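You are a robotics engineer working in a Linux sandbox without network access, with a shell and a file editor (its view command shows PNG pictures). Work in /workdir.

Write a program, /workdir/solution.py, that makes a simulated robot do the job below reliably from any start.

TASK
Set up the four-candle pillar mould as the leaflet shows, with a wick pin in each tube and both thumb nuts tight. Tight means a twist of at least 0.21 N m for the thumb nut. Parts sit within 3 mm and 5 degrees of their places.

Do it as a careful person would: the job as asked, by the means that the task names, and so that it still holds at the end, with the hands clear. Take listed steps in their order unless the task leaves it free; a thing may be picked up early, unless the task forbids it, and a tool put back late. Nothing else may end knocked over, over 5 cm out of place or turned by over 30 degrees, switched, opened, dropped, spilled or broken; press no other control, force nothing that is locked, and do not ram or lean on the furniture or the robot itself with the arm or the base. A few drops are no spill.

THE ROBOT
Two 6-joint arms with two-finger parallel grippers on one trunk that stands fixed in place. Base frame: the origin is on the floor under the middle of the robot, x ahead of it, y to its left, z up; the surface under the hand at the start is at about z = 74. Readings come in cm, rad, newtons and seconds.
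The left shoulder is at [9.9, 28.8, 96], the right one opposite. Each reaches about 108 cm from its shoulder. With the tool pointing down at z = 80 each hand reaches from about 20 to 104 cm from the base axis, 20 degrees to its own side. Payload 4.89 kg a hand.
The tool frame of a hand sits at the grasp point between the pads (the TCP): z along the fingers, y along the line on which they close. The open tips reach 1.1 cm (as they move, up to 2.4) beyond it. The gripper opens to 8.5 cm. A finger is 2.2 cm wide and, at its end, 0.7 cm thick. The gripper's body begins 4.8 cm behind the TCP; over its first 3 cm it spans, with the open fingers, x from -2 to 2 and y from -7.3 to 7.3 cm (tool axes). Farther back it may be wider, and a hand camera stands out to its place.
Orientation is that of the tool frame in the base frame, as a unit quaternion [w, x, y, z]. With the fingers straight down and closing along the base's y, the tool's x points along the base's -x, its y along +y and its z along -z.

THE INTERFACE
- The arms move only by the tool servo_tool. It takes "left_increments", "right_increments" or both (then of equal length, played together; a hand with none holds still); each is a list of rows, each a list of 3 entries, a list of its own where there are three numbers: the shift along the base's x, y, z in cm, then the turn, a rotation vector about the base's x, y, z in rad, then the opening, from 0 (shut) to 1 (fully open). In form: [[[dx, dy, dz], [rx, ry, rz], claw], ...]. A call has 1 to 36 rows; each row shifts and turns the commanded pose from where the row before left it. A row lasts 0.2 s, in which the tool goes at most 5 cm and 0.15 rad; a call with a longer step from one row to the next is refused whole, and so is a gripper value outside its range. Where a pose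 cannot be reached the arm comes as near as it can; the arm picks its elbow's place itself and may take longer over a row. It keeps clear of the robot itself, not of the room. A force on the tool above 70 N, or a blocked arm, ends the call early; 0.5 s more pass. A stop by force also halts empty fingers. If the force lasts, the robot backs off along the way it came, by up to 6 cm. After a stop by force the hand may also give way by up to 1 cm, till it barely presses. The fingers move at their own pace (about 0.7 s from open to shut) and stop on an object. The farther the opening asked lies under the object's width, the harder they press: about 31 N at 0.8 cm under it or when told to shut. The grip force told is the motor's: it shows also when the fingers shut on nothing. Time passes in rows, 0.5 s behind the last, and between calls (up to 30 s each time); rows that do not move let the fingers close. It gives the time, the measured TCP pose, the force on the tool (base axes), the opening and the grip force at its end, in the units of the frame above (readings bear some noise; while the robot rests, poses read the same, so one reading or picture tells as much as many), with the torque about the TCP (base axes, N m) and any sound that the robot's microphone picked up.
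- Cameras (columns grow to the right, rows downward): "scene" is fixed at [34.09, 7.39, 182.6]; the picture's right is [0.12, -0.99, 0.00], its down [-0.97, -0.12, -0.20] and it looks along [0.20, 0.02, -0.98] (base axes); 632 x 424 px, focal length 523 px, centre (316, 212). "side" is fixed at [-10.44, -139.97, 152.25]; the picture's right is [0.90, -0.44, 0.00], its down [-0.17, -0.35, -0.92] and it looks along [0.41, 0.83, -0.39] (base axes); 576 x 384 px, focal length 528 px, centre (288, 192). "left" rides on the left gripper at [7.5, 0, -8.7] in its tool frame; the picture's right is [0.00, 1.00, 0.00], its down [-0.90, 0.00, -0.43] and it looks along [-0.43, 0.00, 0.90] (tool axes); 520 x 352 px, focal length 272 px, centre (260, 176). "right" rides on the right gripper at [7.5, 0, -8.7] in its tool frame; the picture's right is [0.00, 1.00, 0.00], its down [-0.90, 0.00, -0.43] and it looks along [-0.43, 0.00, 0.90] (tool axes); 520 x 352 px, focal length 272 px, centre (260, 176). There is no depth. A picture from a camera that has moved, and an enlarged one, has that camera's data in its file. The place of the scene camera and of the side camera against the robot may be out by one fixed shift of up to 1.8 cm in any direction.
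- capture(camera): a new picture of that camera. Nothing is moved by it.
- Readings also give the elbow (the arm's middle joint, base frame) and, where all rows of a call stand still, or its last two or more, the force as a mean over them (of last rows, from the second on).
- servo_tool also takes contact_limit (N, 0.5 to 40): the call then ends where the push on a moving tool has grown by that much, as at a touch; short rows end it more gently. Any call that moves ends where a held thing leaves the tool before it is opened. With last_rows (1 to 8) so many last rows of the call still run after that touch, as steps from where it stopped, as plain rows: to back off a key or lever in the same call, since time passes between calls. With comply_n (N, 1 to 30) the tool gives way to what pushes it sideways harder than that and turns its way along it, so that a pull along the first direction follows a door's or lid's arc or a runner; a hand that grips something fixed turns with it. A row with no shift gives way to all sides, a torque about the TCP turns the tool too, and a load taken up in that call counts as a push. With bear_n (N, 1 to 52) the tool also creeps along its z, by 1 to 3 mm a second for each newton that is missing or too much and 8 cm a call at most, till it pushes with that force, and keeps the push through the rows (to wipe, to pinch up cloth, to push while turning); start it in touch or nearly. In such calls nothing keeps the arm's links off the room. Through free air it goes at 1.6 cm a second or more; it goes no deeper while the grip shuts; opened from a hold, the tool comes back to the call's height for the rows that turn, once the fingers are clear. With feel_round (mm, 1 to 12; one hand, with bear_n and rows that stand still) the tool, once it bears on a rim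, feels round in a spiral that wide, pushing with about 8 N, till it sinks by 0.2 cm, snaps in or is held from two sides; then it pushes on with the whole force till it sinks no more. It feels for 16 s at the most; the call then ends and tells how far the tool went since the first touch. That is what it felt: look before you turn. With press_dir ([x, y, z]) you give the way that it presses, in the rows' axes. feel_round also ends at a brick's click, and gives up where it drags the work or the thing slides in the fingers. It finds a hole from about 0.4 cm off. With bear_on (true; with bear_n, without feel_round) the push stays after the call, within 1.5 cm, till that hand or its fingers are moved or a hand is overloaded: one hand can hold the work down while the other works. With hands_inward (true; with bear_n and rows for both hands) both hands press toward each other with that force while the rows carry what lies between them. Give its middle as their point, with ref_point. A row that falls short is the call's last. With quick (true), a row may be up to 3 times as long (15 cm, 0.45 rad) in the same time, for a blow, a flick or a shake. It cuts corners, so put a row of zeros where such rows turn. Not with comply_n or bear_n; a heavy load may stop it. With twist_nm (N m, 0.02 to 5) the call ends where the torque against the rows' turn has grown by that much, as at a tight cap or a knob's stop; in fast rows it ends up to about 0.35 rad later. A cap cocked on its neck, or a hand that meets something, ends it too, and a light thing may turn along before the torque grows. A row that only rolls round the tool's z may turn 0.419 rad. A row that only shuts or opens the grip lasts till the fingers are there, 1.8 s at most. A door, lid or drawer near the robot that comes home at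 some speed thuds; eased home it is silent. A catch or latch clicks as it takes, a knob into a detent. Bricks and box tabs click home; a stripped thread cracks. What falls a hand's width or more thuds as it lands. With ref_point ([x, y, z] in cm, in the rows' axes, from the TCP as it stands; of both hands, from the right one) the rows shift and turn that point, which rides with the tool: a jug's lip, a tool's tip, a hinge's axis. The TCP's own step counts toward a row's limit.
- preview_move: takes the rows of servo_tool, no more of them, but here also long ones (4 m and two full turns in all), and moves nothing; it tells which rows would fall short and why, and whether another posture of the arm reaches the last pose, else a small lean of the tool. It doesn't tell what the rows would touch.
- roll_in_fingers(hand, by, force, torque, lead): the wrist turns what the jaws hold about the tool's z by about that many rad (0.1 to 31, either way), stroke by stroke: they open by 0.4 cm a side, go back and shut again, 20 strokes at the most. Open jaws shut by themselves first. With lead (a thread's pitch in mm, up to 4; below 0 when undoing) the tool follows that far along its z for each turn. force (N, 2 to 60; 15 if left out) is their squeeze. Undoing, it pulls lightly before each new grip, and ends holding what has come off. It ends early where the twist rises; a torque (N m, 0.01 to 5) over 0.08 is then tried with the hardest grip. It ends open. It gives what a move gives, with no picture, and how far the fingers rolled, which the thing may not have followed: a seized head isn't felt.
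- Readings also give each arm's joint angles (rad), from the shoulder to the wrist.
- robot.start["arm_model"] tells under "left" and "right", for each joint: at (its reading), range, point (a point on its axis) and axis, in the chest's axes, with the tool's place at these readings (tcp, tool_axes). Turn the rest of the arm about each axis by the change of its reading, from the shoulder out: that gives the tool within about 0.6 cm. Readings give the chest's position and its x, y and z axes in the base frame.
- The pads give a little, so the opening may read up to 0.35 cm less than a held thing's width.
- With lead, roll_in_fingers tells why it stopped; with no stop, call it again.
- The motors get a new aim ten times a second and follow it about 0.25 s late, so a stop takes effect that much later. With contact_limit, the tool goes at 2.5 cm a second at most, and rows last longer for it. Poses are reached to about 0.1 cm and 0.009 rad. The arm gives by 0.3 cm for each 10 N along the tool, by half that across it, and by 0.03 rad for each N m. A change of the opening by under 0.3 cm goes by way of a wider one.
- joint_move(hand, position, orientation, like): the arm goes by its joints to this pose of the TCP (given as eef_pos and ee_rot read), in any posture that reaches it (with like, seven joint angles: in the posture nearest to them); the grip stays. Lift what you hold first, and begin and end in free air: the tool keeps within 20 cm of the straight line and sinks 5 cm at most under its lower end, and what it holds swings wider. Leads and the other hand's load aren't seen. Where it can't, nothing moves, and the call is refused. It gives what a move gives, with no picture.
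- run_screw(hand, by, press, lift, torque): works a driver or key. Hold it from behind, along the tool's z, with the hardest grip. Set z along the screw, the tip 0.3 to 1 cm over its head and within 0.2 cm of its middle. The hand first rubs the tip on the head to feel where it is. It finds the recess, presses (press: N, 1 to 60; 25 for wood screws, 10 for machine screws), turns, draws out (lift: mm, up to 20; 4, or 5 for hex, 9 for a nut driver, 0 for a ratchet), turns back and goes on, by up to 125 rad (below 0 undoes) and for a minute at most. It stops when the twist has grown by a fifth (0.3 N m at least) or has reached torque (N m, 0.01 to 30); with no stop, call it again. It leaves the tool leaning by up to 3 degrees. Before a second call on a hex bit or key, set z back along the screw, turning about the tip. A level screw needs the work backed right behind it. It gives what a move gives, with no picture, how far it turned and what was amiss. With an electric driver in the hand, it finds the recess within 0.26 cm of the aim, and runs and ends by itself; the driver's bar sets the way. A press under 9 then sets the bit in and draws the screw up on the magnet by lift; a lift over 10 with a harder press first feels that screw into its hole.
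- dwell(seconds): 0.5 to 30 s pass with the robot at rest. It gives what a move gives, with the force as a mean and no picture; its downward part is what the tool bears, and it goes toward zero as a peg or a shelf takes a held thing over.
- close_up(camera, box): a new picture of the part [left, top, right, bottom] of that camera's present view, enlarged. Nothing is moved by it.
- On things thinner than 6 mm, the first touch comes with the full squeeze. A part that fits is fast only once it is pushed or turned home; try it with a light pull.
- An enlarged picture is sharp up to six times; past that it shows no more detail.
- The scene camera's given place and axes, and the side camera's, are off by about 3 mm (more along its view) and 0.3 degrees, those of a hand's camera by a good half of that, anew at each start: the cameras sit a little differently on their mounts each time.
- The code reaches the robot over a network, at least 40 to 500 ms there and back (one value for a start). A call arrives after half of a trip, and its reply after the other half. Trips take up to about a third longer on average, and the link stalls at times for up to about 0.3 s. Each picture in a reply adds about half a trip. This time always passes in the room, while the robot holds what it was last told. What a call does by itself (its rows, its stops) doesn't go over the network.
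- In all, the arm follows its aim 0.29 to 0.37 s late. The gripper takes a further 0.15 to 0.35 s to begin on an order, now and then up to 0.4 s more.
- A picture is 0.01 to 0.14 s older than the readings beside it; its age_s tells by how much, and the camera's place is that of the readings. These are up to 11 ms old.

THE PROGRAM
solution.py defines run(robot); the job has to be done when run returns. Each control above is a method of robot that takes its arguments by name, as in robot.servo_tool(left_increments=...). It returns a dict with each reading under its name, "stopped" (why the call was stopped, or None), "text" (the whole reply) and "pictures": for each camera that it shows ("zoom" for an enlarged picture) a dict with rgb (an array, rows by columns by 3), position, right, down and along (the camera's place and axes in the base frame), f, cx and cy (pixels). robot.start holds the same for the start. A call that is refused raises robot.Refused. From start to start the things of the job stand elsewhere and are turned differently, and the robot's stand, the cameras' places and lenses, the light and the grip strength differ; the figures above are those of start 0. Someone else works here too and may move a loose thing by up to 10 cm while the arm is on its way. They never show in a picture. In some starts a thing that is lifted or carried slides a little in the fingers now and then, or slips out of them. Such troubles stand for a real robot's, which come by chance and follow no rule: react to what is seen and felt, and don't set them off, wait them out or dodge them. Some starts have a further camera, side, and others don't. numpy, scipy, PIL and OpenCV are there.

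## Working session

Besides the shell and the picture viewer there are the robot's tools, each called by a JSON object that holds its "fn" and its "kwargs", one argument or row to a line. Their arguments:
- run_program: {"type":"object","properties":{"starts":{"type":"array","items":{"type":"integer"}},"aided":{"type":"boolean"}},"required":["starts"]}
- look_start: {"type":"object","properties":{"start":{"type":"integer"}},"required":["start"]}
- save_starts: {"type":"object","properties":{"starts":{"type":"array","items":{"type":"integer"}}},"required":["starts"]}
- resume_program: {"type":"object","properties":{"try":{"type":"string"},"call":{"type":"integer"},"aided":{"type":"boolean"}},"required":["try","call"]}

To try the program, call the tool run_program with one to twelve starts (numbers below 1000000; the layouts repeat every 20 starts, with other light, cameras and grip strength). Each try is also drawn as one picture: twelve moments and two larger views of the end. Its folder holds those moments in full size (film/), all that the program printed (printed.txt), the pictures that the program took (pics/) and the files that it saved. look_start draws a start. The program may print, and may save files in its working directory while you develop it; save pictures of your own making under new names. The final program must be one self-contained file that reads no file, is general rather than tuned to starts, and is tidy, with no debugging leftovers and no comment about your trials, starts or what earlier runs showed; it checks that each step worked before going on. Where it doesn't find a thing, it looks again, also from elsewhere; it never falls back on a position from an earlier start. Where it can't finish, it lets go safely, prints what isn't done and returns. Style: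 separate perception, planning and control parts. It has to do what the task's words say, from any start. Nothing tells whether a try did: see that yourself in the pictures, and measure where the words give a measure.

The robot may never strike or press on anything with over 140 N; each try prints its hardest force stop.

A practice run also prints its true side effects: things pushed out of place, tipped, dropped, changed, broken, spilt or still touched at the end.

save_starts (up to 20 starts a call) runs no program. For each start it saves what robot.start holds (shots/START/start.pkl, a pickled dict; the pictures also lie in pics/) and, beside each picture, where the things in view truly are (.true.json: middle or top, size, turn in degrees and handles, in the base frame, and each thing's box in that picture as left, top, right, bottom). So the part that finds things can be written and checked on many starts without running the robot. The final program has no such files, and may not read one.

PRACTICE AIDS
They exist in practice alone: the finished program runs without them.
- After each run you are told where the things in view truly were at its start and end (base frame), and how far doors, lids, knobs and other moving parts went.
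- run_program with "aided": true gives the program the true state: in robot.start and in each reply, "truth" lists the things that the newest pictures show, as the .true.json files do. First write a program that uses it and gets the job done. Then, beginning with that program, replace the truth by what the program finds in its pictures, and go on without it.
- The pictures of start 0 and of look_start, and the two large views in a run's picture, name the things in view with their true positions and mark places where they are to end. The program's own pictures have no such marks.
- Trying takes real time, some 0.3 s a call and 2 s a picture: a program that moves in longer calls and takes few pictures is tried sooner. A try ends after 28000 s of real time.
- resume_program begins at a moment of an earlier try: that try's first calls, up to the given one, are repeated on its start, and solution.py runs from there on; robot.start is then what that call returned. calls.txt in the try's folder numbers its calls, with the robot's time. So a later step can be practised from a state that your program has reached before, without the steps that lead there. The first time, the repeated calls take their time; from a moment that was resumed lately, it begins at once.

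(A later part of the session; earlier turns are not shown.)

```bash
cd /workdir/dev; sed -n 50,380p src/b_*.py
```

```text
        mask = np.zeros(shape or self.rgb.shape[:2], np.uint8)
        for hull in hulls:
            if self.depth(hull).max() > 1:
                pixels = np.clip(self.project(hull) - origin - 0.5, -2000, 2000)
                cv2.fillConvexPoly(mask, cv2.convexHull(np.int32(pixels * 16)), 1, shift=4)
        return grown(mask, grow)

    @cached_property
    def open_view(self):
        """1 where the hand's own fingers don't stand in the way."""
        hulls = [self.tool.world(box_corners(*box)) for box in finger_boxes(self.gap)]
        return 1 - self.draw(hulls, grow=int(self.focal / 90)).astype(np.float32)

    def open_view_past(self, hulls):
        """1 where neither the fingers nor these bodies stand in the way."""
        return self.open_view * (1 - self.draw(hulls, grow=3))

    @cached_property
    def colours(self):
        """How much each pixel has of each colour, after a white balance on the green table."""
        smooth = cv2.GaussianBlur(self.rgb, (0, 0), 0.6)
        r, g, b = smooth.transpose(2, 0, 1)
        table = (g > 1.1 * r) & (g < 1.6 * r) & (g > 1.03 * b) & (g < 1.35 * b) & (g > 35)
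        if table.mean() > 0.03:
            smooth = smooth * np.float32(TABLE_COLOUR / np.median(smooth[table], axis=0))
        r, g, b = smooth.transpose(2, 0, 1)
        total = r + g + b + 15
        red = ramp((r - g) / total, 0.1, 0.25) * ramp((g - b) / total, 0.17, 0.11)
        yellow = ramp((np.minimum(r, g) - b) / total, 0.06, 0.15)
        blue = ramp((b - r) / total, 0.09, 0.17)
        plain = ramp((r - g) / total, 0.1, 0.05) * (1 - yellow) * (1 - blue)
        green = ramp((g - (r + b) / 2) / total, 0.012, 0.042)
        return {"red": red, "yellow": yellow, "blue": blue,
                "green": plain * green, "grey": plain * (1 - green),
                "bright": plain * ramp(r, 90, 125) * (1 - green ** 2),
                "dark": plain * (1 - green) * ramp(g, 100, 80)}

    @cached_property
    def table(self):
        """1 within the table's outline."""
        green = cv2.erode(np.uint8(self.colours["green"] > 0.8), np.ones((7, 7), np.uint8))
        mask = np.zeros_like(green)
        if green.any():
            cv2.fillConvexPoly(mask, cv2.convexHull(cv2.findNonZero(green)), 1)
        return mask

    def level_map(self, image, z, centre, half, step):
        """The image as it lies at height z, on a square grid (rows along x) about centre."""
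        ticks = np.arange(-half, half + step / 2, step)
        x, y = np.meshgrid(centre[0] + ticks, centre[1] + ticks, indexing="ij")
        pixels = self.project(np.stack([x, y, np.full_like(x, z)], axis=-1))
        return self.sample(image, pixels).astype(np.float32)


def grown(mask, pixels):
    if pixels < 1:
        return mask
    return cv2.dilate(mask, cv2.getStructuringElement(cv2.MORPH_ELLIPSE, (2 * pixels + 1,) * 2))


# ---- fitting a model's edges to a picture ---------------------------------------------------

@dataclass
class Edges:
    """Points on edges, each with a tangent and a direction in which the picture gets darker."""
    points: np.ndarray
    tangents: np.ndarray
    darker: np.ndarray

    @classmethod
    def ring(cls, radius, height, sign, x=0.0, count=48):
        around = spokes(count)
        return cls(radius * around + [x, 0, height], np.cross(UP, around), sign * around)

    @classmethod
    def line(cls, start, end, darker, count):
        points = np.linspace(start, end, count)
        return cls(points, np.tile(unit(points[1] - points[0]), (count, 1)), np.tile(darker, (count, 1)))

    @classmethod
    def join(cls, many):
        return cls(*(np.vstack([getattr(e, name) for e in many])
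                     for name in ("points", "tangents", "darker")))

    def only(self, chosen):
        return Edges(self.points[chosen], self.tangents[chosen], self.darker[chosen])

    def on(self, part):
        return Edges(part.world(self.points), self.tangents @ part.axes.T, self.darker @ part.axes.T)


def find_edges(view, image, edges, reach, least, usable=None):
    """The sharpest step in the image near each model point: pixels, normals and validity."""
    pixels = view.project(edges.points)
    along = unit(view.project(edges.points + 0.01 * edges.tangents) - pixels)
    normals = along[:, ::-1] * [1, -1]
    side = ((view.project(edges.points + 0.01 * edges.darker) - pixels) * normals).sum(1)
    normals = normals * np.where(side < 0, -1, 1)[:, None]
    step = 0.25
    offsets = np.arange(-reach - 2, reach + 2.01, step)
    profiles = view.sample(image, pixels[:, None] + offsets[:, None] * normals[:, None], np.nan)
    fall = -ndimage.gaussian_filter1d(profiles, 0.7 / step, axis=1, order=1, mode="nearest") / step
    fall = np.nan_to_num(fall)
    inner = np.abs(offsets) <= reach
    peak = np.argmax(np.where(inner, fall, -np.inf), axis=1)
    before, top, after = (fall[np.arange(len(peak)), peak + k] for k in (-1, 0, 1))
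    shift = np.clip(0.5 * (before - after) / np.minimum(before - 2 * top + after, -1e-6), -1, 1)
    found = pixels + (offsets[peak] + step * shift)[:, None] * normals
    visible = view.sample(view.open_view if usable is None else usable, pixels) > 0.9
    return found, normals, visible & (top > least) & (top >= before) & (top >= after), visible


def solve(residuals, start, spread, centre=None, scale=0.4, rounds=6):
    """Robust least squares in pixels; spread is how far each unknown may be from centre."""
    x = np.array(start, float)
    centre = x.copy() if centre is None else centre
    spread = np.asarray(spread, float)
    for _ in range(rounds):
        r = residuals(x)
        jacobian = np.stack([(residuals(x + h) - r) / h.sum()
                             for h in np.diag(np.minimum(spread * 0.01, 1e-3))], axis=1)
        weighted = jacobian.T / (scale ** 2 + r ** 2)
        x -= np.linalg.solve(weighted @ jacobian + np.diag(spread ** -2.0),
                             weighted @ r + (x - centre) / spread ** 2)
    return x


def fit_part(view, image, part, edges, spread, reach, pivot=None, least=2.5, usable=None):
    """Shifts and turns a part till its edges lie on the image's.

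    spread tells how far it may shift along, and turn about, the axes of pivot. The score becomes
    the share of the edge points in view that agree.
    """
    pivot = pivot or Pose(part.position)
    spread = np.asarray(spread, float)
    free = spread > 0

    def moved(x):
        change = np.zeros(6)
        change[free] = x
        return part.turned(pivot.axes @ change[3:], pivot.position).shifted(pivot.axes @ change[:3])

    pixels = reach * view.focal / max(view.depth(part.world(edges.points)).mean(), 8)
    x = start = np.zeros(free.sum())
    for within in [r for r in (pixels, pixels / 2) if r > 2.5] + [2.5, 1.5]:
        placed = edges.on(moved(x))
        found, normals, good, visible = find_edges(view, image, placed, within, least, usable)
        if good.sum() < 8:
            return replace(part, score=0.0)

        def residuals(y):
            return ((view.project(moved(y).world(edges.points)) - found) * normals).sum(1)[good]

        x = solve(residuals, x, spread[free], start, scale=max(0.4, within / 5), rounds=4)
    agree = (np.abs(residuals(x)) < 0.5 + view.focal / 1400).sum()
    return replace(moved(x), score=float(agree / max(visible.sum(), len(good) / 4)))


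# ---- the round parts ------------------------------------------------------------------------

def ring_edges(rings):
    return Edges.join([Edges.ring(*ring) for ring in rings])


def outline_edges(view, part):
    """The points of a round part's rims that lie on its outline in this view."""
    rims = {rim for r0, r1, z0, z1, _ in part.kind.frusta for rim in ((r0, z0), (r1, z1))}
    edges = Edges.join([Edges.ring(radius, height, 1) for radius, height in sorted(rims)])
    beyond = view.project(part.world(edges.points + 0.08 * edges.darker))
    outside = np.ones(len(beyond), bool)
    for hull in part.hulls():
        contour = cv2.convexHull(np.float32(view.project(hull)))
        outside &= [cv2.pointPolygonTest(contour, (float(u), float(v)), False) < 0 for u, v in beyond]
    return edges.only(outside)


def coloured_hulls(part):
    """The pieces of a part that show its colour: of a pin, that is the top of its foot."""
    if part.kind is PIN:
        return [part.world(PIN.radius * spokes(24) + 0.8 * UP)]
    return part.hulls()


def match_outline(view, colour, usable, part, reach):
    """Slides a part's outline over a colour map. Gives it at its best place, with a score."""
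    hulls = coloured_hulls(part)
    pixels = view.project(np.vstack(hulls))
    if view.depth(part.position) < 4 or np.ptp(pixels, axis=0).max() > 400:
        return replace(part, score=0.0)
    rim = int(np.clip(0.25 * view.focal / view.depth(part.position), 2, 5))
    low = np.floor(pixels.min(0)).astype(int) - rim - 2
    size = np.ceil(pixels.max(0)).astype(int) + rim + 3 - low
    inside = view.draw(hulls, origin=low, shape=(size[1], size[0]))
    around = (grown(inside, rim) - inside).astype(np.float32)
    inside = inside.astype(np.float32)

    def window(image):
        shift = np.float32([[1, 0, reach - low[0]], [0, 1, reach - low[1]]])
        return cv2.warpAffine(image, shift, tuple(int(s) + 2 * reach for s in size),
                              flags=cv2.INTER_NEAREST)

    def share(template, least):
        seen = cv2.matchTemplate(window(usable), template, cv2.TM_CCORR)
        hit = cv2.matchTemplate(window(colour * usable), template, cv2.TM_CCORR)
        return hit / np.maximum(seen, least * template.sum() + 1e-6)

    scores = share(inside, 0.85) - share(around, 0.3)
    row, column = np.unravel_index(np.argmax(scores), scores.shape)
    anchor = np.vstack(hulls).mean(0)
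    moved = view.on_level(view.project(anchor) + [column - reach, row - reach], anchor[2])
    return replace(part.shifted(moved - anchor), score=float(scores[row, column]))


def table_around(view, part, usable):
    """The share of green table in a band round the part."""
    inside = view.draw(part.hulls())
    gap = int(np.clip(0.2 * view.focal / view.depth(part.position), 2, 5))
    band = (grown(inside, 2 * gap) - grown(inside, gap)) * usable
    return float((band * view.colours["green"]).sum() / max(band.sum(), 1))


def shows_bare_table(view, part, usable):
    """Whether the view shows plain table where the part was thought to be."""
    pixels = view.project(np.vstack(coloured_hulls(part)))
    inside = view.draw(coloured_hulls(part)) > 0
    return bool(view.sample(usable, pixels).mean() > 0.7 and inside.any()
                and (view.colours["green"] * usable)[inside].mean() > 0.6)


def centre_standing(view, part, usable=None, reach=0.3):
    """Centres a part that stands on either end by the rings on top of it."""
    rings = part.kind.rings if part.axis[2] > 0 else part.kind.under_rings
    return fit_part(view, view.rgb[..., part.kind.channel], part, ring_edges(rings),
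                    (1, 1, 0, 0, 0, 0), reach, least=1.5, usable=usable)


def right_way_up(view, part, usable=None):
    """Above zero if the view shows the top of this upright part, below if it shows its underside."""
    if not part.kind.under_rings:
        return 1.0
    return (centre_standing(view, part, usable).score
            - centre_standing(view, part.flipped(), usable).score - part.kind.top_lead)


def standing_parts(view, kind, usable):
    """The parts of one kind that stand upright on the table in this view."""
    colour = view.colours[kind.colour].copy()
    blobs, _ = ndimage.label(grown(np.uint8(colour * usable > 0.5), 1))
    rise = np.vstack(coloured_hulls(Part(np.zeros(3), kind=kind)))[:, 2].mean()
    found = []
    for index, box in enumerate(ndimage.find_objects(blobs), 1):
        for _ in range(3):
            rows, columns = np.nonzero((blobs[box] == index) & (colour[box] > 0.5))
            if len(rows) < 12:
                break
            pixels = np.c_[columns + box[1].start, rows + box[0].start] + 0.5
            foot = view.on_level(pixels.mean(0), TABLE + rise) - rise * UP
            disc = np.pi * (kind.radius * view.focal / view.depth(foot)) ** 2
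            if not (0.25 * disc < len(rows) < (15 if kind is TUBE else 2.8) * disc
                    and view.depth(foot) < 75):
                break
            part = Part(foot, kind=kind)
            for reach in (int(np.ptp(pixels, axis=0).max() / 2) + 2, 4, 2):
                part = match_outline(view, colour, usable, part, reach)
            if part.score < 0.45:
                break
            apart = all(flat_distance(part.position, old.position) > 2 * kind.radius for old in found)
            if apart and table_around(view, part, usable) > 0.4:
                found.append(centre_standing(view, part, usable))
            colour[view.draw(coloured_hulls(part), grow=2) > 0] = 0
    return [part for part in found
            if part.score > kind.least_score and right_way_up(view, part, usable) > 0]


# ---- the base and the trough ----------------------------------------------------------------

def plate_edges(kind, long_from=0.0):
    """The sides of a bright plate with rounded corners; the long ones from long_from outward."""
    length, width, z = kind.plate
    x, y = length / 2, width / 2
    lines = []
    for s in (-1, 1):
        lines.append(Edges.line((s * x, 1 - y, z), (s * x, y - 1, z), (s, 0, 0), 16))
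        lines += [Edges.line((t * long_from, s * y, z), (t * (x - 1), s * y, z), (0, s, 0),
                             int(2 * (x - long_from)) + 1) for t in (-1, 1)]
    return Edges.join(lines)


PLATE_EDGES = {
    BASE: plate_edges(BASE),
    TROUGH: Edges.join([plate_edges(TROUGH, TROUGH_WALLS / 2 + 0.8)]
                       + [Edges.ring(TROUGH_HOLE, TROUGH_FLOOR - 0.05, -1, x, 32) for x in SOCKETS]
                       + [Edges.ring(EAR_HOLE, TROUGH_FLOOR, -1, x, 20) for x in STUDS])}


def centre_plate(view, plate, reach, usable=None, spread=(2, 2, 0, 0, 0, 0.2)):
    return fit_part(view, view.rgb.min(axis=2), plate, PLATE_EDGES[plate.kind], spread, reach,
                    least=6, usable=usable)


def find_plate(view, kind, usable, level=TABLE):
    """The best place on this level for a bright rectangle with a row of round holes."""
    length, width, height = kind.plate
    z, step = level + height, 0.4
    centre = view.on_level(view.centre, z)
    half = min(1.1 * (view.position[2] - z), 60) // step * step
    evidence = view.level_map((2 * view.colours["bright"] - 1) * usable, z, centre, half, step)
    x, y = np.meshgrid(*[np.arange(-42, 43) * step] * 2, indexing="ij")
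    best = Part.level(kind, 0, 0, score=-1.0)
    for angle in np.radians(np.arange(0, 180, 3)):
        along, across = x * np.cos(angle) + y * np.sin(angle), y * np.cos(angle) - x * np.sin(angle)
        beyond = np.maximum(np.abs(along) - length / 2, np.abs(across) - width / 2)
        hole = np.min([np.hypot(along - s, across) for s in SOCKETS], axis=0) < 1.4
        face, band = (beyond < -0.2) & ~hole, (beyond > 0.3) & (beyond < 1.3)
        kernel = face / face.sum() - band / band.sum()
        if kind is TROUGH:
            kernel += face / face.sum() - hole / hole.sum()
        scores = cv2.filter2D(evidence, -1, np.float32(kernel), borderType=cv2.BORDER_CONSTANT)
        i, j = np.unravel_index(np.argmax(scores), scores.shape)
        if scores[i, j] > best.score:
            best = Part.level(kind, centre[0] - half + i * step, centre[1] - half + j * step, angle,
                              level, float(scores[i, j]))
    return centre_plate(view, best, 1.0 if kind is BASE else 0.7, usable)


def calibrate(views, base):
    """The mounting errors of the hand cameras and the base's place, from views of the base.

    views maps each hand to its views. The last unknown of each camera is the number of pixels
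    by which its blur widens bright things.
    """
```

```bash
cd /workdir/dev; cat src/e_*.py
```

```text
class Job:
    """The steps of the leaflet, each of them checked."""

    def __init__(self, robot):
        self.robot = robot
        self.arms = {side: Arm(robot, side) for side in ("right", "left")}
        self.shoulders = {side: arm.shoulder for side, arm in self.arms.items()}
        self.arm = self.arms["right"]
        self.bench = None
        self.focus = None
        self.tight = False

    # ---- taking turns and looking round -----------------------------------------------------

    def other(self, side):
        return self.arms["left" if side == "right" else "right"]

    def park(self, arm):
        pose = parking_pose(arm.shoulder, self.bench.base)
        if arm.pose.axis[2] > -0.45:
            arm.move(arm.pose.drawn_back(10), stride=2.0)
        if np.linalg.norm(arm.pose.position - pose.position) > 3:
            arm.travel(pose, FULL_GAP)

    def use(self, side):
        """Gives the work to this hand, with the other one out of the way."""
        self.park(self.other(side))
        self.arm = self.arms[side]

    def use_hand_for(self, poses, spare):
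        """Changes hands if the one at work has too little reach to spare and the other has more."""
        self.use(max(self.arms, key=lambda side: 0.1 * (side == self.arm.side) + min(
            [spare] + [spare_reach(self.shoulders[side], pose) for pose in poses])))

    def look_from(self, pose):
        arm = self.arm
        pose = pose.at_height(max(pose.position[2], aloft(pose, arm.held).position[2]))
        if self.bench:
            pose = off_the_wall(pose, self.bench.base)
        with suppress(OutOfReach):
            arm.travel(within_reach(arm.shoulder, pose, 1.2), None if arm.held else FULL_GAP)
        return arm.look()

    def first_look(self):
        """Finds the base with the right hand's camera."""
        views = (self.look_from(viewpoint(np.array([x, y, TABLE]), 47, 0, 0.1, 0.25))
                 for x, y in ((66, -10), (76, -25), (58, -20), (76, -5)))
        start = View(self.robot.start["pictures"]["right"], self.arm.gap)
        for view in chain([start], views):
            base = find_plate(view, BASE, view.open_view)
            if base.score > 0.6:
                return base
        raise Impasse("the base is nowhere to be seen")

    def survey(self):
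        """Both cameras look at the base from several sides, to learn their mounts, and at the parts."""
        self.bench = bench = Bench(self.first_look())
        of_base, of_table = {}, {}
        for side, outward in (("right", -1), ("left", 1)):
            self.use(side)
            centre = bench.base.at(BASE_TOP - TABLE)
            aside = centre + [-8, 33 * outward, 0]
            of_table[side] = [self.look_from(viewpoint(aside, 47, 0, 0.1, 0.25))]
            of_base[side] = [self.look_from(viewpoint(centre + [-2, 5 * outward, 0], 46, 0, 0.1, 0.2))]
            of_base[side] += [self.look_from(viewpoint(centre, distance, yaw * outward, tilt))
                              for yaw, tilt, distance in ((1.4, 0.15, 36), (0, 0, 28), (-1.4, 0.15, 36))]
        mounts, bench.base = calibrate(of_base, bench.base)
        for side, mount in mounts.items():
            self.arms[side].mount = mount
            for view in of_table[side] + of_base[side][:2]:
                view.remount(mount)
                bench.take_in(view)
        self.focus = bench.base.position

    def look_at_base(self):
        """Looks at the base from above, and seeks it anew if it isn't where it was."""
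        bench = self.bench
        for distance, yaw in ((38, 0), (48, 0.8), (48, -0.8)):
            view = self.look_from(viewpoint(bench.base.position, distance, yaw, 0, 0.22))
            if bench.follow_base(view, self.arm.held) or bench.seek_base(view, self.arm.held):
                return view
        raise Impasse("the base is nowhere to be seen")

    def check_base(self, view):
        """Tells whether the base is where it was; if not, it is found again."""
        unmoved = self.bench.follow_base(view, self.arm.held)
        if not unmoved:
            self.look_at_base()
        return unmoved

    def look_round(self, spot, kind, closer=False):
        """Looks at a spot from three sides for a part of this kind, standing or fallen."""
        bench, views = self.bench, []
        target = np.r_[spot[:2], max(spot[2], TABLE + 1.5)]
        poses = [viewpoint(target, 32, yaw, -0.2) for yaw in (0, 2.0, -2.0)]
        self.use_hand_for(poses, 1)
        for pose in poses:
            views.append(self.look_from(pose))
            bench.take_in(views[-1])
            if kind is not NUT:
                bench.take_in_home(views[-1], kind)
            if not bench.lacks(kind):
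                return
        while kind is not TROUGH and bench.lacks(kind):
            part = find_stray(views, kind, bench.assembly() + bench.loose, target)
            if part is None:
                return
            if not closer and np.linalg.norm(part.middle - target) > 8:
                return self.look_round(part.middle, kind, closer=True)
            bench.loose.append(part)

    def search(self, kind):
        """Looks for the missing parts of a kind: where something went wrong, then all over the table."""
        bench = self.bench
        view = self.look_at_base()
        bench.take_in(view)
        if kind is not NUT:
            bench.take_in_home(view, kind)
        spots = [np.r_[self.focus[:2], TABLE]]
        for grid in SEARCH_GRIDS:
            spots += sorted((bench.base.position + [x, y, 0] for x, y in product(*grid)),
                            key=lambda spot: flat_distance(spot, self.focus))
        for spot in spots:
            if not bench.lacks(kind):
                return
            self.look_round(spot, kind)
        if bench.lacks(kind):
            raise Impasse(f"a {kind.name} is nowhere to be found")

    # ---- taking a part and setting it aside -------------------------------------------------

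    def take(self, grasp):
        """Goes down round a part, ready to stop at a touch, and shuts the fingers on it."""
        arm, kind = self.arm, grasp.part.kind
        arm.travel(aloft(grasp.pose), grasp.gap)
        if arm.feel_to(grasp.pose.shifted(0.1 * UP)):
            if arm.pose.position[2] > grasp.pose.position[2] + 0.35:
                self.bench.bumps.append(tip_points(arm.pose, grasp.gap))
                raise Setback(f"the fingers met something on their way to the {kind.name}")
            arm.move(arm.pose.shifted(0.2 * UP))
        else:
            arm.settle(grasp.pose, 0.15)
        arm.set_jaws(0)
        if not arm.grips(kind) or arm.gap > grasp.width + 0.4:
            arm.set_jaws(grasp.gap)
            raise Setback(f"the fingers missed the {kind.name}")
        arm.held = in_fingers(grasp.part, arm.pose)
        self.bench.bumps.clear()

    def pick(self, grasp):
        """Takes a standing part, after a close look at it."""
        arm, bench, part, kind = self.arm, self.bench, grasp.part, grasp.part.kind
        if not part.stray:
            arm.travel(aloft(grasp.pose), FULL_GAP)
            seen = [other for other in bench.take_in(arm.look())
                    if other.kind is kind and flat_distance(other.middle, part.middle) < 1.8]
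            bench.forget(part)
            if not seen:
                raise Setback(f"the {kind.name} isn't where it was")
            part = seen[0]
        bench.forget(part)
        self.take(plan_grasp(part, bench.obstacles()))
        if kind in SEEN_IN_HAND:
            arm.held_as_seen = locate_held(arm.look(), arm.held)
            if arm.held_as_seen.score < 0.25:
                arm.release()
                raise Setback(f"the {kind.name} sits wrongly in the fingers")

    def draw_out(self, height):
        """Lifts the held part, but lets it go if it is stuck."""
        arm, name = self.arm, self.arm.held.kind.name
        if arm.feel_to(arm.pose.shifted(height * UP), force=12):
            arm.release()
            raise Setback(f"the {name} is stuck")

    def hand_over(self):
        """Passes the held part to the other hand, which takes it from its top."""
        giver, taker, kind = self.arm, self.other(self.arm.side), self.arm.held.kind
        giving, taking = plan_handover(giver.held, giver.shoulder, self.bench.base)
        giver.travel(giving)
        taker.travel(taking.drawn_back(8), FULL_GAP)
        if taker.feel_to(taking):
            raise Setback("the hands touched each other")
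        taker.settle(taking, 0.15)
        taker.set_jaws(0)
        if not taker.grips(kind):
            taker.set_jaws(FULL_GAP)
            raise Setback(f"the other hand missed the {kind.name}")
        taker.held, giver.held, self.arm = in_fingers(giver.load, taker.pose), None, taker
        giver.set_jaws(FULL_GAP)
        self.park(giver)

    def set_down(self):
        """Leaves the held part in the open, as upright as the grip allows."""
        arm, name = self.arm, self.arm.held.kind.name
        arm.rise()
        poses = plan_set_down(arm.held, arm.gap, self.bench, self.shoulders, arm.side, arm.pose.position)
        pose = next(filter(arm.can_reach, poses[:30]), None)
        if pose is None:
            raise Impasse(f"there is no room to set the {name} down")
        arm.travel(aloft(pose, arm.held))
        if arm.feel_to(pose.shifted(0.8 * UP)) and arm.pose.position[2] > pose.position[2] + 1.5:
            self.bench.take_in(self.look_from(aloft(arm.pose, arm.held)))
            raise Setback(f"the {name} met something on its way to the table")
        arm.feel_to(pose.shifted(-0.8 * UP), 0.15, 3)
        self.focus = arm.load.middle
        arm.release()
        self.bench.take_in(self.look_from(viewpoint(np.r_[self.focus[:2], TABLE], 32)))

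    def move_aside(self, part):
        """Takes a part as it stands or lies and sets it down in the open."""
        bench = self.bench
        grasp = plan_grasp(part, bench.obstacles(part))
        rooms = {side: room_to_take(shoulder, grasp, bench.base)
                 for side, shoulder in self.shoulders.items()}
        if part.stands_on_table and not grasp.cramped and max(rooms.values()) > 0:
            self.use(max(rooms, key=rooms.get))
            self.pick(grasp)
            return self.set_down()
        options = plan_rescues(part, bench, self.shoulders)
        bench.forget(part)
        if not options:
            raise Setback(f"the fingers can't get at the {part.kind.name}")
        side, grasp = options[0]
        blocker = in_the_way(grasp, bench)
        if blocker and blocker.stands_on_table:
            return self.move_aside(blocker)
        self.rescue(side, [grasp for hand, grasp in options if hand == side and grasp.room > -0.3])
        return self.set_down()

    def rescue(self, side, grasps):
        """Takes a part by the first of these grasps that the arm reaches, and lifts it clear."""
        self.use(side)
        self.arm.travel(aloft(Pose.of_tool(self.arm.pose.position)))
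        grasp = next((grasp for grasp in grasps[:30] if self.arm.can_reach(grasp.pose)), None)
        if grasp is None:
            raise Setback("the fingers can't get at a part")
        self.take(grasp)
        self.draw_out(2.5)
        if upside_down(self.arm.held):
            self.hand_over()

    # ---- putting a part home ----------------------------------------------------------------

    def check_hold(self, view):
        """Takes note if the part has slid in the fingers. A pin is so long that any slant counts."""
        arm = self.arm
        if arm.held.kind not in SEEN_IN_HAND:
            return
        before, seen = arm.held_as_seen, locate_held(view, arm.held)
        if seen.score > 0.4 and seen.kind is PIN:
            arm.held = seen
        elif seen.score > 0.4 and np.linalg.norm(seen.middle - before.middle) > 0.27:
            arm.held, arm.held_as_seen = arm.held.relative_to(before).carried_by(seen), seen

    def lower(self, pose_at):
        """Lowers the held part from just over its place. Tells whether it went home."""
        arm, kind = self.arm, self.arm.held.kind
        end = pose_at(kind.seat - 0.3)
        end = end.at_height(max(end.position[2], PIN_TOP - PALM + 0.7))
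        legs = [(pose_at(kind.entry - 0.7), 0.15), (end.shifted(UP), 0.3), (end, 0.15)]
        touched = any(arm.feel_to(goal, stride, 3) for goal, stride in legs
                      if goal.position[2] < arm.pose.position[2] - 0.1)
        if kind is NUT:
            return touched and self.start_thread()
        if not touched or self.press_home(end):
            return True
        if kind.places is SOCKETS:
            return False
        arm.feel_round()
        return self.press_home(end)

    def press_home(self, end):
        """Pushes on a part that has entered but rubs. Tells whether it is then home."""
        arm, kind = self.arm, self.arm.held.kind
        if kind.seat + 0.3 < arm.load.position[2] < kind.entry - kind.lead_in:
            arm.feel_to(arm.pose.at_height(end.position[2]), 0.12, 12)
        return arm.load.position[2] < kind.seat + 0.4

    def start_thread(self):
        """Turns the held nut onto its stud. Tells whether a light pull then finds it fast."""
        arm = self.arm
        if arm.load.position[2] > NUT.entry - 0.3:
            arm.feel_round()
        arm.spin(3.0)
        return arm.feel_to(arm.pose.shifted(0.5 * UP), 0.1, 3)

    def insert(self, place):
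        """Brings the held part to its place, starting over where it catches."""
        arm, bench, kind = self.arm, self.bench, self.arm.held.kind
        yaw = setting_yaw(kind, seated(kind, place, bench.base), bench.base, arm.pose.tool_angles[0])
        for nudge in ((0, 0), (0, 0), (0.12, 0.08), (-0.12, -0.08)):
            def pose_at(z):
                target = seated(kind, place, bench.base).at_height(z).shifted(np.r_[nudge, 0])
                return plan_setting(arm.held, target, yaw)

            arm.carry(beside(pose_at(kind.entry), bench.base, arm.pose.position), bench)
            view = arm.look()
            self.check_hold(view)
            self.check_base(view)
            arm.travel(aloft(pose_at(kind.entry), arm.held))
            if not arm.feel_to(pose_at(kind.entry + 0.7)):
                if not self.check_base(arm.look()):
                    continue
                arm.settle(pose_at(kind.entry + 0.6), 0.15 if kind is SEAL else 0.07,
                           0.005 if kind is TROUGH else 0.015)
                if self.lower(pose_at):
                    return
            self.draw_out(max(kind.entry - arm.load.position[2], 0) + 0.7)
        raise Setback(f"the {kind.name} won't go home")

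    def inspect(self, kind, place):
        """Looks at a place from above. Tells whether a part of this kind is home there."""
        bench = self.bench
        for yaw in (0, 0.9):
            view = self.look_from(aloft(Pose.of_tool(seated(kind, place, bench.base).position, yaw)))
            if self.check_base(view) and sits_home(view, seated(kind, place, bench.base)):
                bench.home.add((kind, place))
                bench.take_in(view)
                return True
        return False

    def fit(self, move):
        kind = move.grasp.part.kind
        self.use(move.side)
        self.pick(move.grasp)
        self.insert(move.place)
        if kind is NUT:
            self.arm.held = None
            self.arm.roll(25, SNUG)
            self.bench.home.add((kind, move.place))
        else:
            self.arm.release()
            if not self.inspect(kind, move.place):
                raise Setback(f"the {kind.name} isn't seen at its place")

    def advance(self, kind):
        """Makes the next move toward having all parts of a kind home."""
        bench = self.bench
        self.use(self.arm.side)
        if self.arm.held:
            return self.set_down()
        if bench.lacks(kind):
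            self.search(kind)
        if not bench.open_places(kind):
            return None
        strays = [part for part in bench.loose_of(kind) if part.stray]
        if strays and not strays[0].stands_on_table:
            return self.move_aside(strays[0])
        move = choose_move(bench, strays[:1] or bench.loose_of(kind), self.shoulders, self.arm.side)
        blocker = in_the_way(move.grasp, bench)
        if blocker or move.grasp.cramped or move.spare < 0:
            return self.move_aside(blocker or move.grasp.part)
        return self.fit(move)

    # ---- tightening -------------------------------------------------------------------------

    def reach_for_nut(self, place):
        """Sets the open fingers round a nut that is on its thread."""
        def pose():
            return Pose.of_tool(seated(NUT, place, self.bench.base).at(0.6 + tip_reach(NUT.width)))

        self.use_hand_for([aloft(pose())], 1)
        self.check_base(self.look_from(aloft(pose())))
        self.arm.travel(aloft(pose()), NUT.width + 1.6)
        if self.arm.feel_to(pose()):
            raise Setback("the fingers met something on their way to a thumb nut")
        self.arm.settle(pose(), 0.07)

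    def finds_tight(self, place):
        """Tells whether a nut is tight, and turns it on if it isn't."""
        self.reach_for_nut(place)
        tight = self.arm.bears_twist()
        if not tight:
            self.arm.roll(16, TIGHT)
        return tight

    def tighten(self):
        """Tightens the nuts by turns: one that is run down alone tips the trough over the outer tube."""
        first, second = sorted(STUDS, key=lambda place: flat_distance(
            seated(NUT, place, self.bench.base).position, self.arm.pose.position))
        self.reach_for_nut(first)
        if self.arm.roll(16, SNUG) > 1:
            self.arm.roll(-2.5, TIGHT)
        in_a_row = 0
        for place in (second, first) * 5:
            in_a_row = in_a_row + 1 if self.finds_tight(place) else 0
            if in_a_row == 3:
                break
        else:
            raise Setback("the thumb nuts don't stay tight")
        for kind, place in ((NUT, second), (NUT, first), (TROUGH, 0.0)):
            if not self.inspect(kind, place):
                raise Setback(f"the {kind.name} isn't seen at its seat")
        self.tight = True

    # ---- the whole job ----------------------------------------------------------------------

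    def persist(self, step, done, tries):
        """Repeats a step till its aim is reached, starting afresh after each setback."""
        for _ in range(tries):
            if done():
                return
            try:
                step()
            except (Setback, self.robot.Refused) as setback:
                print(f"Trying again: {setback}.")
                self.focus = self.arm.pose.position
        if not done():
            raise Impasse("too many steps went wrong")

    def work(self):
        self.persist(self.survey, lambda: self.focus is not None, 3)
        for kind in LEAFLET_ORDER:
            self.persist(lambda: self.advance(kind), lambda: not self.bench.open_places(kind),
                         len(kind.places) + 14)
        self.persist(self.tighten, lambda: self.tight, 3)

    def leave(self):
        """Sets down what is still in the hand, and draws both hands back."""
        for step in (lambda: self.use(self.arm.side), lambda: self.arm.held and self.set_down(),
                     lambda: self.park(self.arm)):
            try:
                step()
            except (Setback, Impasse, self.robot.Refused) as trouble:
                print(f"While leaving off: {trouble}.")

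    def not_done(self):
        counts = {kind: len(self.bench.open_places(kind) if self.bench else kind.places)
                  for kind in LEAFLET_ORDER}
        return ([f"{count} x {kind.name}" for kind, count in counts.items() if count]
                + ([] if self.tight else ["tightening the thumb nuts"]))


def run(robot):
    job = Job(robot)
    try:
        job.work()
    except Impasse as impasse:
        print(f"Stopping: {impasse}. Not done: {', '.join(job.not_done())}.")
    if job.bench:
        job.leave()
```

```bash
cd /workdir/dev; cat src/d_*.py; cat fake.py hook.py trace.py
```

```text
# =============================================================================================
# Control
# =============================================================================================

STILL = [0.0, 0.0, 0.0]
TOUCH = 4.0
THREAD_PITCH_MM = 1.25
SNUG, TIGHT = 0.1, 0.32


class Setback(Exception):
    """A step didn't work; it can be begun again."""


class OutOfReach(Setback):
    """The arm stopped short of where it was sent."""


class Impasse(Exception):
    """The job can't go on."""


class Arm:
    """One arm with its gripper and camera."""

    def __init__(self, robot, side):
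        self.robot, self.side = robot, side
        self.reading = robot.start
        self.opening = min(self.gap / FULL_GAP, 1.0)
        self.mount = np.zeros(6)
        self.held = None
        self.held_as_seen = None
        self.reach_margin = 0.6
        self.shoulder = np.add(robot.start["chest position"], robot.start["arm_model"][side]["point"][0])

    @property
    def pose(self):
        w, x, y, z = self.reading[f"{self.side}_ee_rot"]
        return Pose(np.array(self.reading[f"{self.side}_eef_pos"], float),
                    Rotation.from_quat([x, y, z, w]).as_matrix())

    @property
    def winding(self):
        """The whole turns of the wrist that the pose's yaw doesn't tell."""
        joints = self.reading[f"{self.side}_joint angles"]
        yaw = np.sign(self.shoulder[1]) * (joints[-1] - joints[0])
        return 2 * np.pi * round((yaw - self.pose.tool_angles[0]) / (2 * np.pi))

    @property
    def gap(self):
        return float(self.reading[f"{self.side}_finger_gap"])

    @property
    def load(self):
        """The held part where it now is."""
        return self.held.carried_by(self.pose)

    def grips(self, kind):
        return self.gap > max(kind.width - 0.5, 0.12)

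    def look(self):
        picture = self.robot.capture(camera=self.side)["pictures"][self.side]
        return View(picture, self.gap, self.mount)

    def can_reach(self, goal):
        """Whether the arm gets to the pose above this one, and down to it."""
        poses = poses_between(self.pose, aloft(goal, self.held), np.linspace(0, 1, 4), self.winding)
        rows = rows_through(poses + [goal], self.opening)
        return "every row is in reach" in self.robot.preview_move(**{f"{self.side}_increments": rows})

    def servo(self, rows, **options):
        self.reading = self.robot.servo_tool(**{f"{self.side}_increments": rows}, **options)
        stopped = self.reading["stopped"] or ""
        if self.held and "left the tool" in stopped:
            self.reading = self.robot.dwell(seconds=1.0)
        if self.held and not self.grips(self.held.kind):
            name, self.held = self.held.kind.name, None
            raise Setback(f"the {name} slipped out of the fingers")
        if self.held and "left the tool" in stopped:
            raise Setback(f"the {self.held.kind.name} slid in the fingers")
        if not stopped and "out of reach" in self.reading["text"]:
            self.reach_margin = min(self.reach_margin + 0.4, 2.0)
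            raise OutOfReach(f"the {self.side} arm fell short")
        return bool(stopped)

    def play(self, rows, **options):
        """Runs the rows and comes to rest. Tells whether something stopped them."""
        rows = rows + [[STILL, STILL, self.opening]] * 2
        return any(self.servo(rows[first:first + 36], **options) for first in range(0, len(rows), 36))

    def way_to(self, goal, stride):
        return straight_path(self.pose, goal, stride, self.winding)

    def move(self, goal, stride=4.5, **options):
        return self.play(rows_through([self.pose] + self.way_to(goal, stride), self.opening), **options)

    def fly(self, goal, stride=4.2):
        """Goes through free air, keeping within the arm's reach all the way."""
        way = [within_reach(self.shoulder, pose, self.reach_margin)
               for pose in self.way_to(goal, stride)]
        if self.play(rows_through([self.pose] + way, self.opening)):
            raise Setback("the arm was stopped on its way")

    def rise(self, level=SAFE_LEVEL):
        above = aloft(self.pose, self.held, level)
        if above.position[2] > self.pose.position[2] + 0.6:
            self.fly(above, 3.0)

    def travel(self, goal, gap=None):
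        """Rises above everything, if it isn't there yet, and goes to a pose up there."""
        self.rise()
        if gap is not None:
            self.opening = min(gap / FULL_GAP, 1.0)
        self.fly(goal)

    def carry(self, goal, bench):
        """Brings the load to a pose above everything, low over the table, so that it can't fall far."""
        level = carrying_level([self.pose] + self.way_to(goal, 1.5), self.held, self.gap, bench)
        self.rise(level)
        self.fly(aloft(goal, self.held, level), 3.6)
        self.rise()

    def feel_to(self, goal, stride=0.45, force=TOUCH):
        """Goes slowly, ready to stop at a touch. Tells whether it touched."""
        return self.move(goal, stride=stride, contact_limit=force)

    def settle(self, goal, tolerance, slant=0.015):
        """Closes in on a pose nearby by small corrections."""
        for _ in range(5):
            pose = self.pose
            point = self.held.position if self.held else np.zeros(3)
            miss = goal.world(point) - pose.world(point)
            turn = Rotation.from_matrix(goal.axes @ pose.axes.T).as_rotvec()
            if np.linalg.norm(turn) < slant:
                if np.hypot(*miss[:2]) < tolerance and abs(miss[2]) < 0.2:
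                    return
                turn = np.zeros(3)
            gain = 1.0 if np.linalg.norm(miss) > 0.4 else 0.7
            if self.feel_to(pose.turned(gain * turn, pose.world(point)).shifted(gain * miss)):
                return

    def feel_round(self):
        """Bears lightly on a rim and feels round till the held part sinks."""
        self.servo([[STILL, STILL, self.opening]] * 2, bear_n=5, feel_round=4)

    def spin(self, angle):
        """Turns the held part about its own axis while bearing lightly on it."""
        count = int(np.ceil(angle / 0.14))
        self.play([[STILL, (self.pose.axis * angle / count).tolist(), self.opening]] * count,
                  bear_n=4, ref_point=(self.load.position - self.pose.position).tolist())

    def roll(self, angle, torque):
        """Runs a nut along its thread till it takes this torque. Gives the angle rolled."""
        rolled = 0.0
        for _ in range(4):
            self.reading = self.robot.roll_in_fingers(hand=self.side, by=angle - rolled, torque=torque,
                                                      lead=np.sign(angle) * THREAD_PITCH_MM)
            self.opening = self.gap / FULL_GAP
            rolled += np.sign(angle) * abs(self.reading["fingers rolled"])
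            stopped = self.reading["stopped"] or ""
            if "nothing" in stopped:
                raise Setback("the thumb nut left the fingers")
            if stopped or abs(rolled) > abs(angle) - 1:
                break
        return abs(rolled)

    def bears_twist(self):
        """Grips a nut hard and turns slowly by one of its facets. Tells whether it held against that."""
        self.set_jaws(0)
        self.play([[STILL, (0.018 * self.pose.axis).tolist(), 0]] * 34, twist_nm=TIGHT)
        held = "torque grew" in (self.reading["stopped"] or "")
        self.set_jaws(NUT.width + 1.6)
        return held

    def set_jaws(self, gap):
        self.opening = min(gap / FULL_GAP, 1.0)
        self.servo([[STILL, STILL, self.opening]])

    def release(self):
        self.held = None
        self.set_jaws(self.gap + 1.3)
# kinematic stand-in with truth-based perception: catches coding errors in the control flow
exec(open("load.py").read())
import sys,traceback
class Refused(Exception): pass
class Fake:
    Refused=Refused
    def __init__(s,layout,seed,slip):
        s.rng=np.random.default_rng(seed); s.slip=slip
        d=pickle.load(open(f'../shots/{layout}/start.pkl','rb')); s.t=0; s.n=0
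        v=View(d['pictures']['right'],8.5); s.base=find_plate(v,BASE,v.open_view)
        if s.base.score<0.6: raise SystemExit('nobase')
        s.parts=[]
        for x in truth(f'start{layout}'):
            k=[k for k in LEAFLET_ORDER if k.name[-4:] in x['name']]
            if k and not any(p.kind is k[0] and flat_distance(p.position,x['centre'])<1 for p in s.parts): s.parts.append(Part.level(k[0],*x['centre'][:2],np.radians(x['yaw']),score=.9))
        for k in LEAFLET_ORDER:
            while sum(p.kind is k for p in s.parts)<len(k.places): s.parts.append(Part.level(k,s.base.position[0]+s.rng.uniform(-15,10),s.base.position[1]-s.rng.uniform(24,40),score=.9))
        s.P={h:Pose.of_tool(d[h+'_eef_pos']) for h in('left','right')}; s.yaw={h:0. for h in s.P}; s.gap={h:8.5 for h in s.P}; s.held=None; s.home=[]
        s.start=dict(d,**s.read()); s.turned={}; s.said=set()
    def read(s,stopped=None,**k):
        r=dict(stopped=stopped,text='',t=s.t,**k); s.n+=1
        for h,p in s.P.items():
            x,y,z,w=Rotation.from_matrix(p.axes).as_quat(); r.update({h+'_eef_pos':p.position.tolist(),h+'_ee_rot':[w,x,y,z],h+'_finger_gap':s.gap[h],h+'_wrist_torque':[0,0,0],h+'_joint angles':[0,0,0,0,0,0,s.yaw[h]*(1 if h=='left' else -1)]})
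        return r
    def dwell(s,seconds): s.t+=seconds; return s.read()
    def preview_move(s,**k): assert len(list(k.values())[0])<=36; return {'every row is in reach':''}
    def land(s,p,wild=False):
        k=p.kind
        if k.reversible and p.axis[2]<0: p=p.flipped()
        if wild:
            a=s.rng.uniform(0,6.3); ax=[UP,-UP+[1e-4,0,0],np.array([np.cos(a),np.sin(a),-.07*(k is PIN)])][0 if k is TROUGH else s.rng.choice([0,2] if k in(PIN,TUBE,SPACER) else [0,1,2])]
            p=p.aimed(unit(ax),p.middle)
            for _ in range(99):
                q=p.shifted(np.r_[s.rng.normal(0,6,2),0]); O=np.vstack([o.surface() for o in s.parts+[s.base]])
                if cKDTree(O[:,:2]).query(q.surface()[:,:2])[0].min()>.6: break
            p=q
        elif p.slant<k.lean+.1: p=p.aimed(UP,p.position)
        else: p=p.aimed(unit(p.axis*[1,1,0]+[0,0,-.07*(k is PIN)]) if p.slant<2.4 else -UP,p.middle)
        s.parts.append(p.shifted((TABLE-p.lowest)*UP))
    def servo_tool(s,contact_limit=None,feel_round=None,bear_n=None,ref_point=None,twist_nm=None,**k):
        (key,rows),=k.items(); h=key.split('_')[0]; json.dumps(rows); assert 1<=len(rows)<=36
        if twist_nm and s.turned.get(int(s.P[h].position[1]>s.base.position[1]),0)>35: return s.read('the torque grew')
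        for sh,tu,op in rows:
            assert np.linalg.norm(sh)<=5 and np.linalg.norm(tu)<=.15 and 0<=op<=1,(sh,tu,op)
            p=s.P[h]; q=p.turned(np.array(tu),p.position).shifted(np.array(sh)); s.t+=.2
            s.yaw[h]+=wrapped(q.tool_angles[0]-p.tool_angles[0]); assert abs(s.yaw[h])<3.5
            if s.held and s.held[0]==h:
                L=s.held[1].carried_by(q); l=s.base.local(L.position); on=abs(l[1])<.5 and min(abs(l[0]-x) for x in L.kind.places)<.5
                floor=(88.6 if L.kind is NUT else L.kind.seat) if on else TABLE
                if contact_limit and sh[2]<0 and min(L.lowest,tip_height(q,3))<floor-.1: return s.read('touch')
                if contact_limit and sh[2]>0 and L.kind is NUT and on and L.lowest<89 and s.yaw[h]<-1: return s.read('touch')
                assert min(L.lowest,tip_height(q,3))>floor-.3
                if np.linalg.norm(sh)>2 and s.rng.random()<s.slip:
                    s.held=None; s.gap[h]=0; s.land(L,True); return s.read('the held thing left the tool')
                if op*8.5>s.gap[h]+.2:
                    s.held=None
                    if on: s.home.append(replace(L,position=np.r_[L.position[:2],L.kind.seat]))
                    else: print('   set down',L.kind.name,'slant %.0f'%np.degrees(L.slant),np.degrees(q.tool_angles).round(),'h %.1f'%(L.lowest-TABLE)); s.land(L)
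            s.P[h]=q
            if np.linalg.norm(sh)>0 and q.position[2]<105:
                for c in s.parts+s.home+[s.base]:
                    if flat_distance(c.middle,q.position)<32:
                        r=clearance(q,gripper_boxes(s.gap[h]),c.surface())
                        if r<0.15 and (c.kind,round(r,1),s.n) not in s.said: s.said.add((c.kind,round(r,1),s.n)); print('   CLOSE',s.n,c.kind.name,'%.2f'%r,q.position.round(1),np.degrees(q.tool_angles).round(),s.held and s.held[1].kind.name)
            if not(s.held and s.held[0]==h):
                s.gap[h]=op*8.5
                if op==0 and s.held:
                    c=s.held[1].carried_by(s.P[s.held[0]]); print('   handover',c.kind.name,q.local(c.waist),np.degrees(q.tool_angles).round(),np.degrees(s.P[s.held[0]].tool_angles).round()); s.held=(h,c.relative_to(q)); s.gap[h]=2*c.kind.radius
                elif op==0:
                    for c in s.parts:
                        l=q.local([c.at(z) for z in np.linspace(0,c.kind.height,40)])
                        if ((abs(l[:,0])<1.1)&(abs(l[:,1])<1)&(l[:,2]<2.4)&(l[:,2]>0)).any():
                            s.parts.remove(c); s.held=(h,c.relative_to(q)); s.gap[h]=c.kind.width; break
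        return s.read()
    def roll_in_fingers(s,hand,by,torque,lead):
        json.dumps([by,torque,lead]); assert .1<=abs(by)<=31
        if s.held: L=s.held[1].carried_by(s.P[hand]); s.home.append(replace(L,position=np.r_[L.position[:2],NUT.seat])); s.held=None
        key=int(s.P[hand].position[1]>s.base.position[1]); a=s.turned.get(key,0); d=min(by,18,35.1-a); s.turned[key]=a+d; s.gap[hand]=4.4; s.t+=3*abs(d)
        return s.read('the twist at the wrist rose to the torque asked for' if a+d>35 else None,**{'fingers rolled':d})
class V:
    def __init__(s,arm): s.tool=arm.pose
def take_in(b,v):
    near=lambda p:flat_distance(p.position,v.tool.position)<25
    b.loose=[p for p in b.loose if p.stray or not near(p) or any(flat_distance(p.position,q.position)<1 for q in F.parts)]
    seen=[replace(p,stray=False) for p in F.parts if p.stands_on_table and near(p)]
    for p in seen: b.note(p)
    return seen
def survey(j):
    j.bench=Bench(F.base); j.bench.loose=list(F.parts[:-1]); j.focus=F.base.position; j.park(j.arms['left'])
Arm.look=lambda a:V(a); Bench.take_in=take_in; Bench.follow_base=lambda *a:True; Job.survey=survey
sits_home=lambda v,p:any(q.kind is p.kind and flat_distance(q.position,p.position)<.3 for q in F.home)
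locate_held=lambda v,h:replace(h,score=.9)
find_stray=lambda vs,k,known,c:next((replace(p,stray=True) for p in F.parts if p.kind is k and flat_distance(p.middle,c)<22 and not any(flat_distance(p.middle,q.middle)<1 for q in known)),None)
for a in sys.argv[2:]:
    t=time.time()
    try: F=Fake(int(a),int(a),float(sys.argv[1]))
    except SystemExit: continue
    try: run(F)
    except Exception: traceback.print_exc()
    print('== layout',a,'home',len(F.home),'calls',F.n,'t %.0f'%F.t,'real %.0f'%(time.time()-t),flush=True)


# ---- development hooks ----
import pickle as _pk, time as _tm
_LOG=[]; _T0=_tm.time()
def log(*a): print(*a,file=open("log.txt","a"))
def keep(tag,**d):
    _pk.dump(dict(tag=tag,**d),open('rec.pkl','ab'))
class _Spy:
    def __init__(s,robot): s._r=robot; s.start=robot.start; s.Refused=robot.Refused; s.n=0; s.last=robot.start; s.hist=[]
    def __getattr__(s,name):
        f=getattr(s._r,name)
        def g(**k):
            r=f(**k); s.n+=1; s.last=r if name!='preview_move' else s.last
            d={a:b for a,b in r.items() if a!='pictures'}
            s.hist.append(d)
            pics={c:dict(p,rgb=cv2.imencode('.png',p['rgb'])[1].tobytes()) for c,p in (r.get('pictures') or {}).items()}
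            keep('call',n=s.n,name=name,args=k,reply=d,pics=pics)
            extra=[l for l in r['text'].split('\n') if not l.startswith(('left_','right_','chest','t:','left joints','right joints','stops so far','truth'))]
            if name not in('capture','close_up','preview_move') and (any('changed by as much' not in l for l in extra+[r['stopped']] if l)): log(f"   [{s.n} t={r.get('t')}] {name}",r['stopped'] and r['stopped'][:70],[l[:400] for l in extra if l!=r['stopped'] and 'changed by as much' not in l])
            return r
        return g
import sys as _sys, traceback as _tb
_S={}
def _f(a,n=2): return '['+' '.join(f'{x:.{n}f}' for x in np.ravel(a))+']'
def _dump(p): return p and (p.kind.name,p.position,p.axes,p.score)
def _wrap(cls,name):
    def deco(g):
        f=getattr(cls,name); setattr(cls,name,lambda self,*a,**k:g(f,self,*a,**k))
    return deco
def _now():
    _S['t']=_S['r'].last.get('t') or _S.get('t'); return f"[{_S['r'].n} {_S['t']}]"
@_wrap(Arm,'look')
def _(f,s):
    v=f(s); j=_S['job']; b=j.bench; _S['truth']=_S['r'].last.get('truth',[])
    fr=_sys._getframe(2); label=fr.f_code.co_name
    if label=='look_from': label=fr.f_back.f_code.co_name
    keep('view',label=label,n=_S['r'].n,h=s.side,gap=s.gap,mount=s.mount,held=_dump(s.held),base=b and _dump(b.base),home=b and [(k.name,p) for k,p in b.home],loose=b and [_dump(p) for p in b.loose])
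    return v
@_wrap(Arm,'feel_to')
def _(f,s,goal,*a,**k):
    r=f(s,goal,*a,**k)
    if r: log('     touch',_now(),'tcp',_f(s.pose.position),'goal z %.2f'%goal.position[2],'foot',s.held and _f(_S['job'].bench.base.local(s.load.position)+[0,0,74]),'F',s.reading[s.side+'_ft_force'],a)
    return r
def _true(kind,p):
    T=[x for x in _S.get('truth',[]) if kind.name[-4:] in x['name']]
    if not T: return ''
    x=min(T,key=lambda x:np.linalg.norm(p-x['centre'])); return f" true {x['centre']} tilt {x.get('tilt')}"
@_wrap(Job,'take')
def _(f,s,g):
    p=g.part; log(_now(),'TAKE',p.kind.name,s.arm.side,_f(p.middle,1),'%.2f'%p.score,'stray'*p.stray,'ang',_f(np.degrees(g.pose.tool_angles[:2]),0),'room %.2f gap %.1f'%(g.room,g.gap),_true(p.kind,p.middle)); f(s,g)
    log('     got gap',s.arm.gap,'N',s.arm.reading[s.arm.side+'_grasp_force'],'held',_f(s.arm.held.position),_f(s.arm.held.axis))
@_wrap(Job,'hand_over')
def _(f,s):
    f(s); log('     HANDED',_now(),s.arm.side,s.arm.gap,_f(s.arm.held.waist),_f(s.arm.held.axis))
@_wrap(Job,'set_down')
def _(f,s):
    k=s.arm.held.kind; f(s); log('     SETDOWN',_now(),_f(s.focus,1),_true(k,s.focus))
@_wrap(Arm,'release')
def _(f,s):
    if s.load.lowest<TABLE+1.5 and s.held.kind is not PIN or s.pose.axis[2]>-.9: log('     release ang',_f(np.degrees(s.pose.tool_angles[:2]),0),'slant %.0f low %.2f'%(np.degrees(s.load.slant),s.load.lowest))
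    f(s)
@_wrap(Job,'look_round')
def _(f,s,spot,kind,**k):
    log('   round',_now(),kind.name,_f(spot,1),k); f(s,spot,kind,**k)
@_wrap(Arm,'can_reach')
def _(f,s,g):
    r=f(s,g)
    if not r: log('     no reach',_f(g.position,1),_f(np.degrees(g.tool_angles[:2]),0))
    return r
for _n in ('feel_round','spin'):
    def _g(f,s,*a,_n=_n):
        f(s,*a); log('    ',_n,_now(),'foot',_f(_S['job'].bench.base.local(s.load.position)+[0,0,74]),'F',s.reading[s.side+'_ft_force'])
    _wrap(Arm,_n)(_g)
@_wrap(Arm,'roll')
def _(f,s,*a):
    r=f(s,*a); log('     ROLL',_now(),a,r,_f(s.pose.position)); return r
@_wrap(Arm,'bears_twist')
def _(f,s):
    y=s.pose.tool_angles[0]; n=_S['r'].n; r=f(s)
    log('     TWIST',_now(),r,[(q['stopped'] and q['stopped'][:30],q[s.side+'_wrist_torque'][2],q[s.side+'_grasp_force'],q[s.side+'_finger_gap']) for q in _S['r'].hist[n-_S['r'].n:]],'turned %.3f'%(y-s.pose.tool_angles[0])); return r
@_wrap(Job,'inspect')
def _(f,s,kind,place):
    r=f(s,kind,place); p=seated(kind,place,s.bench.base).middle; log('     inspect',r,_f(p,1),_true(kind,p)); return r
_fs=find_stray
def find_stray(views,kind,known,centre):
    keep('stray',n=_S['r'].n,kind=kind.name,known=[_dump(p) for p in known],centre=centre)
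    p=_fs(views,kind,known,centre); log('     stray',_now(),p and (_f(p.middle),_f(p.axis),'%.2f'%p.score,_true(kind,p.middle))); return p
@_wrap(Job,'insert')
def _(f,s,place):
    f(s,place); log('     IN',_now(),place,'foot',_f(s.bench.base.local(s.arm.load.position)+[0,0,74]))
_lh=locate_held
def locate_held(view,held,*a,**k):
    r=_lh(view,held,*a,**k); T=[x for x in _S['r'].last.get('truth',[]) if held.kind.name[-4:] in x['name']]
    t=''
    if T:
        x=min(T,key=lambda x:np.linalg.norm(view.tool.world(held.middle)-x['centre'])); t=f" true mid {_f(view.tool.local(x['centre']))} tilt {x.get('tilt')}"
    if r.score<0.45 or np.linalg.norm(r.middle-held.middle)>0.45: log('     hold',_now(),'mid',_f(r.middle),'axis',_f(r.axis[:2],3),'%.2f'%r.score,t)
    return r
_cl=carrying_level
def carrying_level(way,held,gap,bench):
    r=_cl(way,held,gap,bench); log('     level %.0f'%(r-74)); return r
@_wrap(Job,'check_hold')
def _(f,s,view):
    h=s.arm.held; f(s,view)
    if s.arm.held is not h and np.linalg.norm(s.arm.held.middle-h.middle)>.15: log('     SLID',_now(),_f(s.arm.held.middle-h.middle),_f(s.arm.held.axis))
@_wrap(Bench,'follow_base')
def _(f,s,view,held=None):
    b=s.base; r=f(s,view,held)
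    if not r or flat_distance(b.position,s.base.position)>0.05: log('     base',_now(),r,_f(s.base.position[:2]-b.position[:2]),'%.4f %.2f'%(s.base.heading-b.heading,s.base.score))
    return r
@_wrap(Job,'survey')
def _(f,s):
    f(s); log(_now(),'survey',_f(s.bench.base.position),[len(s.bench.loose_of(k)) for k in LEAFLET_ORDER],[_f(a.mount,3) for a in s.arms.values()])
def print(*a,_p=print,**k):
    _p(*a,**k)
    if not k: _p('##',_now(),*a,file=open('log.txt','a'))
_init=Job.__init__
def _i(s,robot): _init(s,robot); _S['job']=s
Job.__init__=_i
_run=run
def run(robot):
    _S['r']=_Spy(robot)
    try: _run(_S['r'])
    except BaseException: log(_tb.format_exc()); raise
    finally: log('END',_now(),'real %.0f'%(_tm.time()-_T0))
EXTRA=False
```

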